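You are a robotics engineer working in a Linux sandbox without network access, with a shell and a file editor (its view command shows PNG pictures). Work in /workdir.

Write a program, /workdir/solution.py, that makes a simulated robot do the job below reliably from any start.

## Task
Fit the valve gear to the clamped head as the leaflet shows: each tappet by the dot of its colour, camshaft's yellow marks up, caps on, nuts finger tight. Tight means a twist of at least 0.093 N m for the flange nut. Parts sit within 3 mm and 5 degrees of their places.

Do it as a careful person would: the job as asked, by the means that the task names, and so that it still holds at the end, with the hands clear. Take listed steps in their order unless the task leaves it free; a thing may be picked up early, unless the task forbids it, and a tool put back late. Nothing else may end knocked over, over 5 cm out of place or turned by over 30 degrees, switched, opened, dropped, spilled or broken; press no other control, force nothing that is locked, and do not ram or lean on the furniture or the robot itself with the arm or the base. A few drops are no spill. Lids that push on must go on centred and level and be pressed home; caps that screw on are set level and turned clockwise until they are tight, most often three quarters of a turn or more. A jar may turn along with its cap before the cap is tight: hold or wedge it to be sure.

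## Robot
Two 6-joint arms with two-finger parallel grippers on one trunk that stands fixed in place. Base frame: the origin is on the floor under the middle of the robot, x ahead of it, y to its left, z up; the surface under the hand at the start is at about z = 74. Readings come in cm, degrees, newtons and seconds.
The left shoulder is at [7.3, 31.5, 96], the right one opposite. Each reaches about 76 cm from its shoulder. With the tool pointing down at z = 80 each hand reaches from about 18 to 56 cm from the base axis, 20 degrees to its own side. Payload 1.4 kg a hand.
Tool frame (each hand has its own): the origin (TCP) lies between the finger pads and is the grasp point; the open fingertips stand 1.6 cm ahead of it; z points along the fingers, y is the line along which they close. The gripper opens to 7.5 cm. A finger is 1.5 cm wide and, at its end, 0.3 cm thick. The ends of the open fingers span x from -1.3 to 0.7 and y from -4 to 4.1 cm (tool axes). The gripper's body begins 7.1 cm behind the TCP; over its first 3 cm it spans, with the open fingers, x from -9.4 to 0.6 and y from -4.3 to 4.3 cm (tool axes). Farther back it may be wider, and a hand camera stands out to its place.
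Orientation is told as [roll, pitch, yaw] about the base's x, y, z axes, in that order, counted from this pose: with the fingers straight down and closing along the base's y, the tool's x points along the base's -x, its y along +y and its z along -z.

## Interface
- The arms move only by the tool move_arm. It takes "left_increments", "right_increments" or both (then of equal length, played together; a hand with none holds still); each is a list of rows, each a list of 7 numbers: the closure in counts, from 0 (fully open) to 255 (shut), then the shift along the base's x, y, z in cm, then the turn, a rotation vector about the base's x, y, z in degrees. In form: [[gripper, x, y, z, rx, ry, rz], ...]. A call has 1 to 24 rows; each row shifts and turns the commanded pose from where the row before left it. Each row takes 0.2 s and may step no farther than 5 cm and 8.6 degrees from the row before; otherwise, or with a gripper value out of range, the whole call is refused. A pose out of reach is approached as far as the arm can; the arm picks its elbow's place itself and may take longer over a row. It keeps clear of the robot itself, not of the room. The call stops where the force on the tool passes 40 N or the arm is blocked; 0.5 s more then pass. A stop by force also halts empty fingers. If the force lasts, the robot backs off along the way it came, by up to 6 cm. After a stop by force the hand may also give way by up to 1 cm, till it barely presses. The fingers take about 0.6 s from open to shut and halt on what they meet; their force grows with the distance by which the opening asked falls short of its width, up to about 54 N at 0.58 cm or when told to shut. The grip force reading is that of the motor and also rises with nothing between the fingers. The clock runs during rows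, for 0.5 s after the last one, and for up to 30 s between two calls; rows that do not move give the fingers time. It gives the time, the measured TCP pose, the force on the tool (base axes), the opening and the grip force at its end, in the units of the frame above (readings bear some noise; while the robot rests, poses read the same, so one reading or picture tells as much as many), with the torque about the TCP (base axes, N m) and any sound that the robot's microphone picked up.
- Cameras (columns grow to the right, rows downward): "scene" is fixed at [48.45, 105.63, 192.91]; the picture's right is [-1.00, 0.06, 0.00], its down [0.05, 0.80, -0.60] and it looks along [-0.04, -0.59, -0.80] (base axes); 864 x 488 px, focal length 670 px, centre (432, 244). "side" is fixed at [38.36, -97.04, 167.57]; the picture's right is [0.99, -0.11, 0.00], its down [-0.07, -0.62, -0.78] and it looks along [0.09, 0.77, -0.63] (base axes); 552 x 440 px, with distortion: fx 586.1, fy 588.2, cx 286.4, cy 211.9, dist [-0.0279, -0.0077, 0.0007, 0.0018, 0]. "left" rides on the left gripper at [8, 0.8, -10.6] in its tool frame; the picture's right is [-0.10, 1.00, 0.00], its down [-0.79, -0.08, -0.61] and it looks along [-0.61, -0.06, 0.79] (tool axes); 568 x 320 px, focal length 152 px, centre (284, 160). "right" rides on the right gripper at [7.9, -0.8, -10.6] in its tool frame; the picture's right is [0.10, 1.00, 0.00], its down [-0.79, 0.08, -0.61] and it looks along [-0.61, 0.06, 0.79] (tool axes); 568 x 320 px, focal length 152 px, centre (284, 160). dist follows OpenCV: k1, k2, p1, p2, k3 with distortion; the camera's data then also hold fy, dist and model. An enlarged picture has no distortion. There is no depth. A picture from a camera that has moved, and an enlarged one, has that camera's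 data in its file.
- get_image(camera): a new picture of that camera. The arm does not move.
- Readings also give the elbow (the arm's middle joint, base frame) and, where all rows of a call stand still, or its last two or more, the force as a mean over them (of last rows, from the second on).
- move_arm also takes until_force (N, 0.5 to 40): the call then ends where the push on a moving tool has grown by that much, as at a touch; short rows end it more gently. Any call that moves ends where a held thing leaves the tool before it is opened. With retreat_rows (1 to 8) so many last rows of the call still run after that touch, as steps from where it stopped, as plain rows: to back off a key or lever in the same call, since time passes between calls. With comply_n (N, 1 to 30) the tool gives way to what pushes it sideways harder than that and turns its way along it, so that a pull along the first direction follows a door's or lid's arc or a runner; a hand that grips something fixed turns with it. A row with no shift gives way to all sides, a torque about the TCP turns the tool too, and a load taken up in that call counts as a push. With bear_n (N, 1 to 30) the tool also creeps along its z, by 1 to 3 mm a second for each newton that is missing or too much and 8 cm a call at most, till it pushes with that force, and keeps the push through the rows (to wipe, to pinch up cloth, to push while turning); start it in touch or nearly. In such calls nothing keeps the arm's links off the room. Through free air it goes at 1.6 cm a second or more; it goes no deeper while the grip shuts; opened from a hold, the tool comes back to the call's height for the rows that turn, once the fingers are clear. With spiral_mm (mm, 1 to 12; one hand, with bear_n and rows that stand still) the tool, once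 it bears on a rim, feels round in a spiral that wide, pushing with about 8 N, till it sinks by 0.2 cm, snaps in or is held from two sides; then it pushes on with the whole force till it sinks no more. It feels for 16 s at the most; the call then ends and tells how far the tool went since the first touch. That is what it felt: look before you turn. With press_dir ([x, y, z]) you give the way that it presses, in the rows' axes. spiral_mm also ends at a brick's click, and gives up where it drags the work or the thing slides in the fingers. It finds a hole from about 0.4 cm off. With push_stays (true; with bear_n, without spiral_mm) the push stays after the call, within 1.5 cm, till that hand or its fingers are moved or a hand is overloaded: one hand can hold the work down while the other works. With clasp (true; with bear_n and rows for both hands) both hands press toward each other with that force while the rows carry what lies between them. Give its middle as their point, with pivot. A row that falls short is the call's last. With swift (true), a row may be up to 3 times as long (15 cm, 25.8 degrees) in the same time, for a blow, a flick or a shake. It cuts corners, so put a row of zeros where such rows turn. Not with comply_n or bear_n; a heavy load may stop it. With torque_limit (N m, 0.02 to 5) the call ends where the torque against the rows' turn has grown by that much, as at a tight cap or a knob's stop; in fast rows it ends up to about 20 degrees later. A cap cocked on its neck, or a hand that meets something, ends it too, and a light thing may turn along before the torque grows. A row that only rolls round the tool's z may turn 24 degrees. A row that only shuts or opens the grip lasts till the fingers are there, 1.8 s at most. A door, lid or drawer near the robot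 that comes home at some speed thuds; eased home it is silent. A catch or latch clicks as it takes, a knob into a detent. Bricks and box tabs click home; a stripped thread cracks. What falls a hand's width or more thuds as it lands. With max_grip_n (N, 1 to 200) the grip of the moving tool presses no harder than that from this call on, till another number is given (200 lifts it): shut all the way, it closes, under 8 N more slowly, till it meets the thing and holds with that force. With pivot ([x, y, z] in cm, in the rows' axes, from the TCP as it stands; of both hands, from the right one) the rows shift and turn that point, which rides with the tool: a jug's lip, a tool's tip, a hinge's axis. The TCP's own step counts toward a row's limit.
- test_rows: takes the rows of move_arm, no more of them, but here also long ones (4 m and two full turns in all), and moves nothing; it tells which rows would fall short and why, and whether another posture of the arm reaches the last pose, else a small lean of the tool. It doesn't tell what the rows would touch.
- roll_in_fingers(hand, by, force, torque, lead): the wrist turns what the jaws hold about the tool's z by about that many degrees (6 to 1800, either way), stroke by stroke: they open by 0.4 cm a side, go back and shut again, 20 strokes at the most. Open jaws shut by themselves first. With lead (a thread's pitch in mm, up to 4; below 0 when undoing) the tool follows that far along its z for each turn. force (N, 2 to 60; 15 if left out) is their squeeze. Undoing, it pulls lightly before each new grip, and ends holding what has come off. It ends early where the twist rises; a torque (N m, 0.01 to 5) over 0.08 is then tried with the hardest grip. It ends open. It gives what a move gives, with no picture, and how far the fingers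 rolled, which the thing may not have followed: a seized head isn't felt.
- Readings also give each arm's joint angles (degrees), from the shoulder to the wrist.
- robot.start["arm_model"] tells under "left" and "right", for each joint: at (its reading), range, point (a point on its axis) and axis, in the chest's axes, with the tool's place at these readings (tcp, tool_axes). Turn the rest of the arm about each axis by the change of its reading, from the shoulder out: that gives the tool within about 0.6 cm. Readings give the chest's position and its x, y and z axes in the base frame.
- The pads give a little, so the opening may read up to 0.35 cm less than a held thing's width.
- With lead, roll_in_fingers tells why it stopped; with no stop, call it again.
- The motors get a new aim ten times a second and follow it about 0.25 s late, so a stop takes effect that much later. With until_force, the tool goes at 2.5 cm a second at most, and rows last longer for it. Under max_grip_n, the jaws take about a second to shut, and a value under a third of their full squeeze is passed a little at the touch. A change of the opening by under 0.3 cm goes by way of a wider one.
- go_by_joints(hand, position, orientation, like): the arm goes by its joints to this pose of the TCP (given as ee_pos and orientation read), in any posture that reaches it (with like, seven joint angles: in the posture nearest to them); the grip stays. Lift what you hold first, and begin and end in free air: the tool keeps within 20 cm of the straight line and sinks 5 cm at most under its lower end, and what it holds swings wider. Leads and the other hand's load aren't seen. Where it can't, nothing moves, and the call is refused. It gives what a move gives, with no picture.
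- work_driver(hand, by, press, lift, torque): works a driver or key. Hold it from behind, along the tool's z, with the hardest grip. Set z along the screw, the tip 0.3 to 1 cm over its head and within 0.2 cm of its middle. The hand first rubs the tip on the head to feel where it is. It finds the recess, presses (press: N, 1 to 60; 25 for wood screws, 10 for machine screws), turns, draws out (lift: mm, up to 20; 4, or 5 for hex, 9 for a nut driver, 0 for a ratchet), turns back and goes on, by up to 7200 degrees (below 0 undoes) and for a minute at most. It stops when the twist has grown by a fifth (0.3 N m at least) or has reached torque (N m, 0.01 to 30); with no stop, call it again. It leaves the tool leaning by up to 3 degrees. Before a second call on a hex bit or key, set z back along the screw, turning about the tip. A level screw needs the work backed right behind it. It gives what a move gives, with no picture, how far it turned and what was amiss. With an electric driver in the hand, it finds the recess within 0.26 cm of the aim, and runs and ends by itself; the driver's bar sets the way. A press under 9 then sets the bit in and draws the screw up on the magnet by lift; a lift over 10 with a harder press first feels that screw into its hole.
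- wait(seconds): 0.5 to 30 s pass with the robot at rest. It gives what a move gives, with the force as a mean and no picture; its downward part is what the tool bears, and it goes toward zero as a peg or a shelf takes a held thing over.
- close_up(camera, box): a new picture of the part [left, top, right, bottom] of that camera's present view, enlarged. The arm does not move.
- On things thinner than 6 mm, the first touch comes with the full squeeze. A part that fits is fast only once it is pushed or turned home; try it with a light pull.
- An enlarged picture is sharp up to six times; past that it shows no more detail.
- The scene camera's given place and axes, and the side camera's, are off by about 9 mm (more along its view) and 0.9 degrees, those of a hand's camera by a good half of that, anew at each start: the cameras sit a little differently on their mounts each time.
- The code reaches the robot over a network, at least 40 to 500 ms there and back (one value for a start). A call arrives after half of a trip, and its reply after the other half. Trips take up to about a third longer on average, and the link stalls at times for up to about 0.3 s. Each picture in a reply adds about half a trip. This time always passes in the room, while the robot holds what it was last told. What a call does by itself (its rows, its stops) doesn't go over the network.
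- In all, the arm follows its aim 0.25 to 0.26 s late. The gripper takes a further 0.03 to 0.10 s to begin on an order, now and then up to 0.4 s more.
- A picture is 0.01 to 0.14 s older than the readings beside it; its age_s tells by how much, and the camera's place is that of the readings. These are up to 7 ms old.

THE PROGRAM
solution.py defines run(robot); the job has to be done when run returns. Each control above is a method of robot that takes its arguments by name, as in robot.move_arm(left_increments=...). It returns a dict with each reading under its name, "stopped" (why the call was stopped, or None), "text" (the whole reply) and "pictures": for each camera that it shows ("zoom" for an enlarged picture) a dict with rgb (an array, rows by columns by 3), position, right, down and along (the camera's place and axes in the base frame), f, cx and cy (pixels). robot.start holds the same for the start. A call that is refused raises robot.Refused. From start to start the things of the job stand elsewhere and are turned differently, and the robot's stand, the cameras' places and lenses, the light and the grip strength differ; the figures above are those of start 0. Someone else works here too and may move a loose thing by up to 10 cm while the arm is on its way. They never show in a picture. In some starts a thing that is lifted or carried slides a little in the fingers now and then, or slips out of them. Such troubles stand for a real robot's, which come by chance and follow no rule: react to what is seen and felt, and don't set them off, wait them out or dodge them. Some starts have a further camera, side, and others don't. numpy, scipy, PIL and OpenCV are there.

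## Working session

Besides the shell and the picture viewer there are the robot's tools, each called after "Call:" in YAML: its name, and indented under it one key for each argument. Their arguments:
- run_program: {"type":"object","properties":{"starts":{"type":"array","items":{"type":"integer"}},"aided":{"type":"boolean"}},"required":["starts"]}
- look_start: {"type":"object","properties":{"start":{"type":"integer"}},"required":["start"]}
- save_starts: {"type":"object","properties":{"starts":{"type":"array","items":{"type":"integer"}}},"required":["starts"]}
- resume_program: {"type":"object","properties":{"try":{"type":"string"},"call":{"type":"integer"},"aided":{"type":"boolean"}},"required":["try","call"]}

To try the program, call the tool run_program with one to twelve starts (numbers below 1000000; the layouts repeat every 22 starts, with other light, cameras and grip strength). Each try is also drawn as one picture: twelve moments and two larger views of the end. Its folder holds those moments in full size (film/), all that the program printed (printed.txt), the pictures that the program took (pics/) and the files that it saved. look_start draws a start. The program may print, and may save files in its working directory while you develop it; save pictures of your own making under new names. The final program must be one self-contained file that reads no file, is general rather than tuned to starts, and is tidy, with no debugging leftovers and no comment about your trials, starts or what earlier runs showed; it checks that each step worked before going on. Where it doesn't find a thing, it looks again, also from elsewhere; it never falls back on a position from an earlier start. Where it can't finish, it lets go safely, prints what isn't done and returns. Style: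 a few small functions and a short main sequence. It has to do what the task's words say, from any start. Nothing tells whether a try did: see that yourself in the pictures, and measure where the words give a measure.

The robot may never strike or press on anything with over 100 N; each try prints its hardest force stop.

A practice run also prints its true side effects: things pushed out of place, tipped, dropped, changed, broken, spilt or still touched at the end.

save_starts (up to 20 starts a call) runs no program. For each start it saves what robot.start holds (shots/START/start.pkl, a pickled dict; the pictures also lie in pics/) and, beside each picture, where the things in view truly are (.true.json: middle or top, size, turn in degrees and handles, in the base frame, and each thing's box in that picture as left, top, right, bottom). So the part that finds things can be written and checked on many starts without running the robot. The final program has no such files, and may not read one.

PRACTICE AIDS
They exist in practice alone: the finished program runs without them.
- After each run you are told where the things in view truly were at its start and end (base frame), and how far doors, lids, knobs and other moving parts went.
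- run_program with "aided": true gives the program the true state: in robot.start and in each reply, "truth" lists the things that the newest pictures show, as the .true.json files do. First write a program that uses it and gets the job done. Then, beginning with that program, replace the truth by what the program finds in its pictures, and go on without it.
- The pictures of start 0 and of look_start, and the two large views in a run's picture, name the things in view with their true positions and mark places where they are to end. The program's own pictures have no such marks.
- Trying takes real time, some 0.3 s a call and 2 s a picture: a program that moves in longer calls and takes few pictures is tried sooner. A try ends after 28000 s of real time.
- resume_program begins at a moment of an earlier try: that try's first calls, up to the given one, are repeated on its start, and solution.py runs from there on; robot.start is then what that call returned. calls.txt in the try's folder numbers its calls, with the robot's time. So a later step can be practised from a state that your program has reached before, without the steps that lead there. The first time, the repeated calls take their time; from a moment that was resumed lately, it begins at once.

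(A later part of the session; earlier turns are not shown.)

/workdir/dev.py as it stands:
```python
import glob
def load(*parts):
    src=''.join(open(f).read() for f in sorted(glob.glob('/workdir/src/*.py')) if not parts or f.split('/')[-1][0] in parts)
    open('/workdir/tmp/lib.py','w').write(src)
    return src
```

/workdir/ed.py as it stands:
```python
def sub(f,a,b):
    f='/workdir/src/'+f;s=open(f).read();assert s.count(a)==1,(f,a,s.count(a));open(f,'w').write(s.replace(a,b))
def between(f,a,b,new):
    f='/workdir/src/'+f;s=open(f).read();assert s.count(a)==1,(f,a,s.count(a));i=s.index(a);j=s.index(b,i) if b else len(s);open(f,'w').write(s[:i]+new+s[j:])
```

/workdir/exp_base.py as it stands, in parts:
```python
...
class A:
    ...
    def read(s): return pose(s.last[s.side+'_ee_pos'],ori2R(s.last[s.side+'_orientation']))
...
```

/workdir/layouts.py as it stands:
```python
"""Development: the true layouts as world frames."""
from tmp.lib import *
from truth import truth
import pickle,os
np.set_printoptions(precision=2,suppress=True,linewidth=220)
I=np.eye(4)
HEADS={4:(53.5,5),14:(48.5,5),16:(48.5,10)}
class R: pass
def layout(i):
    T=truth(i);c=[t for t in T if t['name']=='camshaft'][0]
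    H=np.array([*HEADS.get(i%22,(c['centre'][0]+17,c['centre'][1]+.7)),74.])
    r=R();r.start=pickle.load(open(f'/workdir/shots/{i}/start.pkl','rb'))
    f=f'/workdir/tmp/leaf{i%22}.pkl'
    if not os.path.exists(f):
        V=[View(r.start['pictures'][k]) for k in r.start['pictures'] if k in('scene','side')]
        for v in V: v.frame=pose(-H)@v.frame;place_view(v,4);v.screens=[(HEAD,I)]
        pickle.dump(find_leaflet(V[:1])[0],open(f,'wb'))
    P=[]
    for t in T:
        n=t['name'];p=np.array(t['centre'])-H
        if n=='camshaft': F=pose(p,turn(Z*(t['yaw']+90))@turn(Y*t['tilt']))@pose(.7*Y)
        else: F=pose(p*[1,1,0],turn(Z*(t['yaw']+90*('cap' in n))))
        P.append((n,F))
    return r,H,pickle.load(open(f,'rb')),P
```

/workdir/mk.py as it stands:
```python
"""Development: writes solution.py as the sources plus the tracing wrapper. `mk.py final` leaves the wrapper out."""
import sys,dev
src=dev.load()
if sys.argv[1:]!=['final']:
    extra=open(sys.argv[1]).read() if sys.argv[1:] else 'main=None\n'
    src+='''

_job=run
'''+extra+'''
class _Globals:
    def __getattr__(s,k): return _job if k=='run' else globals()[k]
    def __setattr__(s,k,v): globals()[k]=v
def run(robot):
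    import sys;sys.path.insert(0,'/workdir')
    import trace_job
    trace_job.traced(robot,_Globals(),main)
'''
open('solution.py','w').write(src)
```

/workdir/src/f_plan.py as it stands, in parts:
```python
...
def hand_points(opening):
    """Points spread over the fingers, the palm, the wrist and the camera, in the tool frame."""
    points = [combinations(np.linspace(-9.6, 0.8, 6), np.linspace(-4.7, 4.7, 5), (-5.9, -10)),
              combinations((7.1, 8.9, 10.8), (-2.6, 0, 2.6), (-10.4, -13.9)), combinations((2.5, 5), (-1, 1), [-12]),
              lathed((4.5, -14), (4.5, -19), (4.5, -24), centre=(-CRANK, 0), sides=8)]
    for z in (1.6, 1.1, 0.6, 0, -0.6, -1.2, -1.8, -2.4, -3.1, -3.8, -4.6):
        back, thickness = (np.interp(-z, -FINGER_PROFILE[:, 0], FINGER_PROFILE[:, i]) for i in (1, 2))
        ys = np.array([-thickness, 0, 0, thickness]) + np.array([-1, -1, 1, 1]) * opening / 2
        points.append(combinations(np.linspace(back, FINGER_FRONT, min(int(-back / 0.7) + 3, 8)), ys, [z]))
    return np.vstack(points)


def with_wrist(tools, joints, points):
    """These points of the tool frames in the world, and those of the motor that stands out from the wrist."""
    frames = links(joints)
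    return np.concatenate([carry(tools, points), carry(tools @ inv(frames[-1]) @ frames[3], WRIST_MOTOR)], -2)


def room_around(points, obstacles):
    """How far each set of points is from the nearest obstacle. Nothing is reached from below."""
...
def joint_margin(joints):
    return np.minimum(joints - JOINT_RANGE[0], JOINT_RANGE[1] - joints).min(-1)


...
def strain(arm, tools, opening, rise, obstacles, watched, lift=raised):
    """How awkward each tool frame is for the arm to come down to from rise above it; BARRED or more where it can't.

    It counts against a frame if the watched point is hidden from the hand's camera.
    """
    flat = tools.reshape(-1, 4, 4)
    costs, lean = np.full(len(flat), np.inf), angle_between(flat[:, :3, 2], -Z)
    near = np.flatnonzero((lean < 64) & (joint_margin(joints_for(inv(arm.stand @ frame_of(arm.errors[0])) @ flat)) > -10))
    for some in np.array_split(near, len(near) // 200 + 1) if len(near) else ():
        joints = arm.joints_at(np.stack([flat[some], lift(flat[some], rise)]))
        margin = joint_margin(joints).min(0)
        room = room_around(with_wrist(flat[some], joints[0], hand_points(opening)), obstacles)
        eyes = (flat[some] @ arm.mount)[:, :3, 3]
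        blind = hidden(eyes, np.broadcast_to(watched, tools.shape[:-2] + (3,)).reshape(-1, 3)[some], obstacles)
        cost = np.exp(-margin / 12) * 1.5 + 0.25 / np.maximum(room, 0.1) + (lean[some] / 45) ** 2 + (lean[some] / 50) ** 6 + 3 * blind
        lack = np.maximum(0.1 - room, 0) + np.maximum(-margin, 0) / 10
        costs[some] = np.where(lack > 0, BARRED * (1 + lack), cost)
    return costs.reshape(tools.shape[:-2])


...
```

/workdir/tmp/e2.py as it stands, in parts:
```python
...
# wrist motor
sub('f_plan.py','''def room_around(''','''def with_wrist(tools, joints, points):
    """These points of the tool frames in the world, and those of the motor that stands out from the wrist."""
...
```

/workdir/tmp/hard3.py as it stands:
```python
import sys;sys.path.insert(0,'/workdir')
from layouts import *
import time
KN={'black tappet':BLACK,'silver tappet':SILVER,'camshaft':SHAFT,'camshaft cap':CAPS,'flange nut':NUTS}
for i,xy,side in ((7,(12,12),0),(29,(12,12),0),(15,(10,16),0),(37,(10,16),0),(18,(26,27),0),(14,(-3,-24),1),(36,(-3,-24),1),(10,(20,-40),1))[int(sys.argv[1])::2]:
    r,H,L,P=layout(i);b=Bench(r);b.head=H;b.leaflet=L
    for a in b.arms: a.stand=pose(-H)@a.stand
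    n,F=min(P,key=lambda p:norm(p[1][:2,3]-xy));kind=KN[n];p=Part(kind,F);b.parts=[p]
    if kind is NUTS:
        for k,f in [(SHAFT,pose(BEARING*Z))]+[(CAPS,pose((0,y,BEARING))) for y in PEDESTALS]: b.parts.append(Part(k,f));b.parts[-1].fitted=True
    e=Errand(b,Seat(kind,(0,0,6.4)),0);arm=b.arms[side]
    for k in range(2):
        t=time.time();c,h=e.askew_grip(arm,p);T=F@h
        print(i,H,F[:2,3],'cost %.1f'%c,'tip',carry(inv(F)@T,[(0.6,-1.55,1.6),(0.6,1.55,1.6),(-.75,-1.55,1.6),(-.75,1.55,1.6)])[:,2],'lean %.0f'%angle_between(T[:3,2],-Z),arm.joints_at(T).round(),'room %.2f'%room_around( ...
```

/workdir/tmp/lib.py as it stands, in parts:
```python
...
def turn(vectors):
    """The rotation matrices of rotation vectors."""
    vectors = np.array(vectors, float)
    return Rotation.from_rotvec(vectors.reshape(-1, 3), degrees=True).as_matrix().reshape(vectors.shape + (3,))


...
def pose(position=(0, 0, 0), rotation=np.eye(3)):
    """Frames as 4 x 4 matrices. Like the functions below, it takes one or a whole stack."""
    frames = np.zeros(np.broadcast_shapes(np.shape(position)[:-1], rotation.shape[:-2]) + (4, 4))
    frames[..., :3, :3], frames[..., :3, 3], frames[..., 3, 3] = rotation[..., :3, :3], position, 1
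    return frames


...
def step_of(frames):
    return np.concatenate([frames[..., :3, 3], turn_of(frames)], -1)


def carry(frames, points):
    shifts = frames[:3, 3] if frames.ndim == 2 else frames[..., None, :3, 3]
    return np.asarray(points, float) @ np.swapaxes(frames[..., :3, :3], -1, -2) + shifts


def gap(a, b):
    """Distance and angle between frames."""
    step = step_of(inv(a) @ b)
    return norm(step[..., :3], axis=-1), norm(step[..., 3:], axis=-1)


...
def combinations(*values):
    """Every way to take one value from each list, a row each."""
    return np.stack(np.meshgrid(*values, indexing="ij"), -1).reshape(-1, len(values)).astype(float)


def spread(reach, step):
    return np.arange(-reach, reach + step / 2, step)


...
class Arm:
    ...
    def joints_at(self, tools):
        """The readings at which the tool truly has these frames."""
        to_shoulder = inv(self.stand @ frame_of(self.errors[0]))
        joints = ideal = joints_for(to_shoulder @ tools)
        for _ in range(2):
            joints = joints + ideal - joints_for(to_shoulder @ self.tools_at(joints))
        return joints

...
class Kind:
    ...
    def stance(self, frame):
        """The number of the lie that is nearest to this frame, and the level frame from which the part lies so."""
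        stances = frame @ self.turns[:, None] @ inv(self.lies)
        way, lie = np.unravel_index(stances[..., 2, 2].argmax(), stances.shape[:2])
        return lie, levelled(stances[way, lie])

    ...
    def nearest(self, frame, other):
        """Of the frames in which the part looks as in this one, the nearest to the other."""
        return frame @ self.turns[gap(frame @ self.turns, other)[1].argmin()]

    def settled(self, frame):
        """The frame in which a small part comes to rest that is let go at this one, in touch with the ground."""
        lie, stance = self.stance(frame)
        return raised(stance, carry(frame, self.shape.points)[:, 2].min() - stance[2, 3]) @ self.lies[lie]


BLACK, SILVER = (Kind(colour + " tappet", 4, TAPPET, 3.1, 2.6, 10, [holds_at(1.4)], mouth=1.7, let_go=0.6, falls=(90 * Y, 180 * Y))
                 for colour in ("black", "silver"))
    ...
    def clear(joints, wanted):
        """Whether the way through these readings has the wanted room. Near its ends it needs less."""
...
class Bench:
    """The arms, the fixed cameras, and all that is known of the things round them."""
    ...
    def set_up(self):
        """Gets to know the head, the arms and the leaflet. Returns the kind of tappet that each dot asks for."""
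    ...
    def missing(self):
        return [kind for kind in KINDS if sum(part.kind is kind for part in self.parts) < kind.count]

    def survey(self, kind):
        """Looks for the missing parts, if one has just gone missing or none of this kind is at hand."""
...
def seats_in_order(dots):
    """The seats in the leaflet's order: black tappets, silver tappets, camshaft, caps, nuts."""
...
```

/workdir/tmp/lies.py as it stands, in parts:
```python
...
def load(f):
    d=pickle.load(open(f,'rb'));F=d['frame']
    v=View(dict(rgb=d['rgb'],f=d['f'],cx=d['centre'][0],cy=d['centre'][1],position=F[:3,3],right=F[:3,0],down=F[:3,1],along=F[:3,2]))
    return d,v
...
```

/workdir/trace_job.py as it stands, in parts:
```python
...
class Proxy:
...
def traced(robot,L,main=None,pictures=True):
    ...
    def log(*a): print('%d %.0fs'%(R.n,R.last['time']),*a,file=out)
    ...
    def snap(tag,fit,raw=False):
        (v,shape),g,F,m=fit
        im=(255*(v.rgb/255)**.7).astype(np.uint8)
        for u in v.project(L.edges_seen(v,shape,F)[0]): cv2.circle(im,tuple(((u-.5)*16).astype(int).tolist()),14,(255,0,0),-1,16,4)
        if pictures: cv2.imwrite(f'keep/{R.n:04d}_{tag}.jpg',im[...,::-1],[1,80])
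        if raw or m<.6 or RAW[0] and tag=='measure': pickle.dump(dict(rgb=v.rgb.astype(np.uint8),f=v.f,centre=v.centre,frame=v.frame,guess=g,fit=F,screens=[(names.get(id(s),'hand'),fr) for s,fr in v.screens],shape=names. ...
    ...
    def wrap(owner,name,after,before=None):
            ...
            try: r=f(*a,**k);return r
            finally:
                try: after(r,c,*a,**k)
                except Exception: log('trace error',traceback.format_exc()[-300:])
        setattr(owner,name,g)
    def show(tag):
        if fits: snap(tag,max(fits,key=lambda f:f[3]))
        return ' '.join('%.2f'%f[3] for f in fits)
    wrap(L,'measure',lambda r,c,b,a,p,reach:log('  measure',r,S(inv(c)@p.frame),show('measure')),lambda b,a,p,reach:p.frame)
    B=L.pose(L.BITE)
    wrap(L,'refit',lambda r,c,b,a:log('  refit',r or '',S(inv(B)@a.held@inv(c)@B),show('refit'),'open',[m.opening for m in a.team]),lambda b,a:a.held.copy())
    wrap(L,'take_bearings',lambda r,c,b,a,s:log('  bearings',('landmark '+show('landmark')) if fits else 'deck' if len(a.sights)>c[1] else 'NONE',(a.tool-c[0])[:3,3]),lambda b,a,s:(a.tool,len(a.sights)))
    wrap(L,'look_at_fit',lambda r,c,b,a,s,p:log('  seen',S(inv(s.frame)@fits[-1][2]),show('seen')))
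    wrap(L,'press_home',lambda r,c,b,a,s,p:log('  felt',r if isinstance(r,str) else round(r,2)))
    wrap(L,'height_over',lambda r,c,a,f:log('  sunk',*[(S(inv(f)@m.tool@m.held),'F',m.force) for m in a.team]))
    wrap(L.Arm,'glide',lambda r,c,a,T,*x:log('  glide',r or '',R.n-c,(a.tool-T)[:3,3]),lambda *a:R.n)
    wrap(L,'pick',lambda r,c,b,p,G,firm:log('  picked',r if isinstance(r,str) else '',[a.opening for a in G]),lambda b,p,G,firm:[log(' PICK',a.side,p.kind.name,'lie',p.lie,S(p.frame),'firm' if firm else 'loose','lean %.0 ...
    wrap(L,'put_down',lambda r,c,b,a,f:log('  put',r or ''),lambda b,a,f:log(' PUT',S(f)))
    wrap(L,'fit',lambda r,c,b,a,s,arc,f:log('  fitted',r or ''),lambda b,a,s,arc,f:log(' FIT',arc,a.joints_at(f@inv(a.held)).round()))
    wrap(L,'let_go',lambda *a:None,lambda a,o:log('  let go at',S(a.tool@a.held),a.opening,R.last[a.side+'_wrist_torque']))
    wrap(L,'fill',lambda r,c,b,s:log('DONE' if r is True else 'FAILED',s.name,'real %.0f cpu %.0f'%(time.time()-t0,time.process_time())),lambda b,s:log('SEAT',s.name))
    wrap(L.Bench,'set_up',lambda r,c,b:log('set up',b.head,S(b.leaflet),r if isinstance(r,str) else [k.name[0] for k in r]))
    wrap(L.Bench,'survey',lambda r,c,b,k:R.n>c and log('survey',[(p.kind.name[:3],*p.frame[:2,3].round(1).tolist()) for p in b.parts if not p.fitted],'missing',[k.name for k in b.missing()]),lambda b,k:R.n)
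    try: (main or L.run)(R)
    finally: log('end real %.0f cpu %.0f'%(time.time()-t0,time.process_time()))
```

```bash
cd /workdir; cat > tmp/e4.py <<'E'
import sys;sys.path.insert(0,'/workdir')
from ed import *
sub('f_plan.py','''        joints = arm.joints_at(np.stack([flat[some], lift(flat[some], rise)]))
        margin = joint_margin(joints).min(0)
        room = room_around(with_wrist(flat[some], joints[0], hand_points(opening)), obstacles)''','''        way = np.stack([flat[some], lift(flat[some], rise / 2), lift(flat[some], rise)])
        joints = arm.joints_at(way)
        margin, checked = joint_margin(joints).min(0), 1 if lift is raised else 3
        room = room_around(with_wrist(way[:checked], joints[:checked], hand_points(opening)), obstacles).min(0)''')
E
python3 tmp/e4.py; python3 -c "import dev;dev.load()"; (python3 tmp/hard3.py 0 & python3 tmp/hard3.py 1; wait); grep "set up" runs/032_start18/log.txt runs/032_start40/log.txt; grep survey runs/032_start40/log.txt | head -2; python3 -c "
from layouts import *
for i in (18,):
    r,H,L,P=layout(i);print(H,step_of(L),[(n[:3],F[:2,3]) for n,F in P])"
```

```text
7 [53.5  5.  74. ] [11.9 11.8] cost 18.5 tip [1.73 1.72 2.32 2.31] lean 26 [-13.  79.  26.  50.   3.  -7.] room -0.09 16.1s
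29 [53.5  5.  74. ] [11.9 11.8] cost 18.8 tip [1.71 1.71 2.31 2.31] lean 26 [-13.  78.  26.  49.   3.  -7.] room -0.12 16.2s
7 [53.5  5.  74. ] [11.9 11.8] cost 18.8 tip [1.81 1.81 2.42 2.41] lean 27 [-13.  79.  26.  49.   2.  -4.] room -0.13 16.8s
29 [53.5  5.  74. ] [11.9 11.8] cost 18.7 tip [2.13 1.29 2.62 1.77] lean 27 [ -9.  80.  23.  50.  -5. -27.] room -0.06 17.1s
15 [53.5  5.  74. ] [10.1 16.1] cost 12.3 tip [1.88 1.42 2.38 1.92] lean 23 [-6. 78. 27. 53. -7. -6.] room 0.01 29.0s
37 [53.5  5.  74. ] [10.1 16.1] cost 11.5 tip [1.74 1.06 2.23 1.55] lean 25 [ -5.  79.  27.  52. -12.  -6.] room 0.02 29.8s
15 [53.5  5.  74. ] [10.1 16.1] cost 11.8 tip [1.79 1.1  2.27 1.58] lean 25 [ -5.  79.  26.  53. -12.  -5.] room 0.01 28.3s
37 [53.5  5.  74. ] [10.1 16.1] cost 11.7 tip [1.77 1.09 2.26 1.58] lean 25 [ -5.  78.  27.  52. -11.  -5.] room 0.01 28.2s
18 [ 48.5 -20.   74. ] [25.9 26.7] cost 11.0 tip [1.96 1.96 3.09 3.09] lean 57 [-19.  87.  23.  13.  -0.   0.] room 0.27 8.9s
14 [48.5  5.  74. ] [ -2.7 -23.9] cost 2.8 tip [0.65 0.65 0.36 0.35] lean 12 [ 3. 47. 94. 40. 12. 85.] room 0.40 17.2s
18 [ 48.5 -20.   74. ] [25.9 26.7] cost 10.9 tip [1.96 1.95 3.08 3.08] lean 57 [-19.  87.  23.  13.  -0.   0.] room 0.23 9.8s
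14 [48.5  5.  74. ] [ -2.7 -23.9] cost 2.8 tip [0.61 0.65 0.35 0.39] lean 11 [ 4. 46. 96. 38. 11. 86.] room 0.39 17.0s
36 [48.5  5.  74. ] [ -2.7 -23.9] cost 2.8 tip [0.61 0.66 0.32 0.37] lean 12 [ 3. 46. 96. 38. 12. 85.] room 0.40 17.3s
10 [58.5  0.  74. ] [ 14.1 -45.2] cost 5.0 tip [0.2  1.23 1.01 2.04] lean 43 [ -8.  79.  34.  29. -23.  55.] room 0.32 3.8s
10 [58.5  0.  74. ] [ 14.1 -45.2] cost 5.0 tip [0.19 1.22 1.01 2.04] lean 44 [ -7.  79.  35.  28. -23.  55.] room 0.31 3.9s
36 [48.5  5.  74. ] [ -2.7 -23.9] cost 2.8 tip [0.65 0.64 0.35 0.33] lean 13 [ 3. 47. 94. 41. 13. 84.] room 0.41 11.9s
runs/032_start18/log.txt:53 66s set up [ 48.57 -21.5   74.  ] [ 22.29   0.42   0.    -0.    -0.   -17.54] ['s', 'b', 'b', 's', 's', 'b', 'b', 's']
runs/032_start40/log.txt:52 70s set up [ 49.06 -19.17  74.  ] [ 22.21   0.32   0.     0.    -0.   -17.24] ['s', 'b', 'b', 's', 's', 'b', 'b', 's']
85 109s survey [('cam', -17.0, -0.0), ('bla', 25.9, 26.7), ('nut', 6.9, -40.5), ('cap', 11.9, -29.6), ('cap', 1.3, -47.1), ('nut', -23.4, -28.3), ('nut', -8.6, -23.2), ('nut', -11.2, -36.1), ('nut', -6.3, -30.0), ('nut', -1.4, -25.6), ('cap', 0.0, -36.1), ('bla', -22.2, 30.9), ('sil', -16.3, 27.5), ('bla', -6.3, 30.8), ('sil', 7.4, 37.7), ('sil', -11.5, 18.1), ('bla', -0.4, 25.7), ('sil', 8.6, 26.3)] missing []
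[ 48.5 -20.   74. ] [ 22.49   0.66   0.     0.    -0.   -17.06] [('cam', array([-17.,   0.])), ('sil', array([-11.1,  17.9])), ('bla', array([-22. ,  30.8])), ('bla', array([ 0. , 25.6])), ('sil', array([-16.1,  27.3])), ('sil', array([ 7.8, 37.7])), ('bla', array([-5.9, 30.7])), ('bla', array([25.9, 26.7])), ('sil', array([ 9. , 26.3])), ('cam', array([ 12. , -29.5])), ('cam', array([  0.6, -36.5])), ('cam', array([  1.3, -47.1])), ('fla', array([ -1., -26.])), ('fla', array([ -8.3, -23.4])), ('fla', array([ -5.9, -30.3])), ('fla', array([-10.9, -36.4]))]
```

```bash
cd /workdir; cat > tmp/e5.py <<'E'
import sys;sys.path.insert(0,'/workdir')
from ed import *
sub('f_plan.py','''              combinations((7.1, 8.9, 10.8), (-2.6, 0, 2.6), (-10.4, -13.9)), combinations((2.5, 5), (-1, 1), [-12]),''',
'''              carry(pose((8, 0, -10.6), turn(-38 * Y)), combinations((-1.5, 0, 1.5), spread(2.6, 1.3), (0, -1.5, -3))),
              combinations((2.5, 5), (-1, 1), [-12]),''')
E
python3 tmp/e5.py; python3 -c "
import dev;dev.load()
from tmp.lib import *
print(carry(pose((8, 0, -10.6), turn(-38 * Y)), combinations((-1.5, 1.5), [0], (0, -3))).round(1))"; for r in runs/031_* runs/032_*; do echo $r $(stat -c %w $r/log.txt | cut -c12-19) $(stat -c %y $r/log.txt | cut -c12-19) $(tail -1 $r/log.txt); done
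```

```text
[[  6.8   0.  -11.5]
 [  8.7   0.  -13.9]
 [  9.2   0.   -9.7]
 [ 11.    0.  -12. ]]
runs/031_start1 20:58:30 21:37:59 1575 3013s end real 2370 cpu 54
runs/031_start16 20:58:51 21:39:31 1452 3102s end real 2439 cpu 55
runs/031_start19 20:58:30 21:26:27 1277 2119s end real 1678 cpu 192
runs/031_start3 20:58:29 21:34:20 1407 2573s end real 2152 cpu 55
runs/031_start4 20:58:25 21:42:45 1646 3362s end real 2660 cpu 61
runs/031_start6 20:58:54 21:07:20 364 660s end real 505 cpu 34
runs/032_start0 23:42:58 23:45:21 133 169s end real 143 cpu 14
runs/032_start10 23:42:54 23:46:16 159 235s end real 202 cpu 16
runs/032_start14 23:42:16 23:47:39 259 436s end real 323 cpu 33
runs/032_start15 23:42:33 23:51:47 437 784s end real 554 cpu 77
runs/032_start18 23:42:12 23:48:29 263 426s end real 377 cpu 48
runs/032_start21 23:42:14 23:46:37 227 369s end real 263 cpu 25
runs/032_start29 23:42:15 23:46:55 234 376s end real 280 cpu 34
runs/032_start37 23:42:58 23:49:35 340 531s end real 397 cpu 62
runs/032_start4 23:42:36 23:50:44 425 774s end real 488 cpu 31
runs/032_start40 23:42:36 23:47:20 186 326s end real 283 cpu 45
runs/032_start6 23:42:35 23:46:31 192 312s end real 236 cpu 22
runs/032_start7 23:42:58 23:50:02 368 584s end real 424 cpu 37
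```

```bash
cd /workdir; python3 - <<'E'
s=open('trace_job.py').read()
s=s.replace("[(p.kind.name[:3],*p.frame[:2,3].round(1).tolist()) for p in b.parts if not p.fitted]","' '.join('%s%s(%.1f,%.1f)'%(p.kind.name[:3],p.lie or '',*p.frame[:2,3]) for p in b.parts if not p.fitted)")
s=s.replace("""    wrap(L,'measure',lambda r,c,b,a,p,reach:log('  measure',r,S(inv(c)@p.frame),show('measure')),lambda b,a,p,reach:p.frame)""",
"""    first=[]
    l0=L.fit_loose
    def fit_loose(*a):
        r=l0(*a);first.append(fits[-1]);return r
    L.fit_loose=fit_loose
    def measured(r,c,b,a,p,reach):
        if first: fits[:]=first[:1]
        log('  measure',r,S(inv(c)@p.frame),show('measure'),'lie',p.lie,'rival %.2f'%max([f[3] for f in first[1:]],default=0))
    wrap(L,'measure',measured,lambda b,a,p,reach:(first.clear(),p.frame)[1])
    def identified(r,c,v,kinds,pixel,blobs):
        f=max(first,key=lambda f:f[3]) if r is None or r=='RAISED' else min(first,key=lambda f:(f[0][1] is not r[0].shape,L.gap(r[0].nearest(r[0].settled(f[2]),r[1]),r[1])[1],-f[3]))
        odd=r is None or r[0].stance(r[1])[0]
        if odd or R.n>200: log('  identify',r and r[0].name,r and r[0].stance(r[1])[0],S(f[2]),'%.2f'%f[3]);snap('identify',f,True)
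    wrap(L,'identify',identified,lambda *a:first.clear())""")
open('trace_job.py','w').write(s)
E
cat > x3.py <<'E'
def main(robot):
    bench=Bench(robot);seats=seats_in_order(bench.set_up())
    bench.survey(BLACK)
    print(robot.n,'missing',[k.name for k in bench.missing()],'lies',[p.lie for p in bench.parts if p.lie],len(bench.parts))
E
python3 mk.py x3.py
```

```text
(no output)
```

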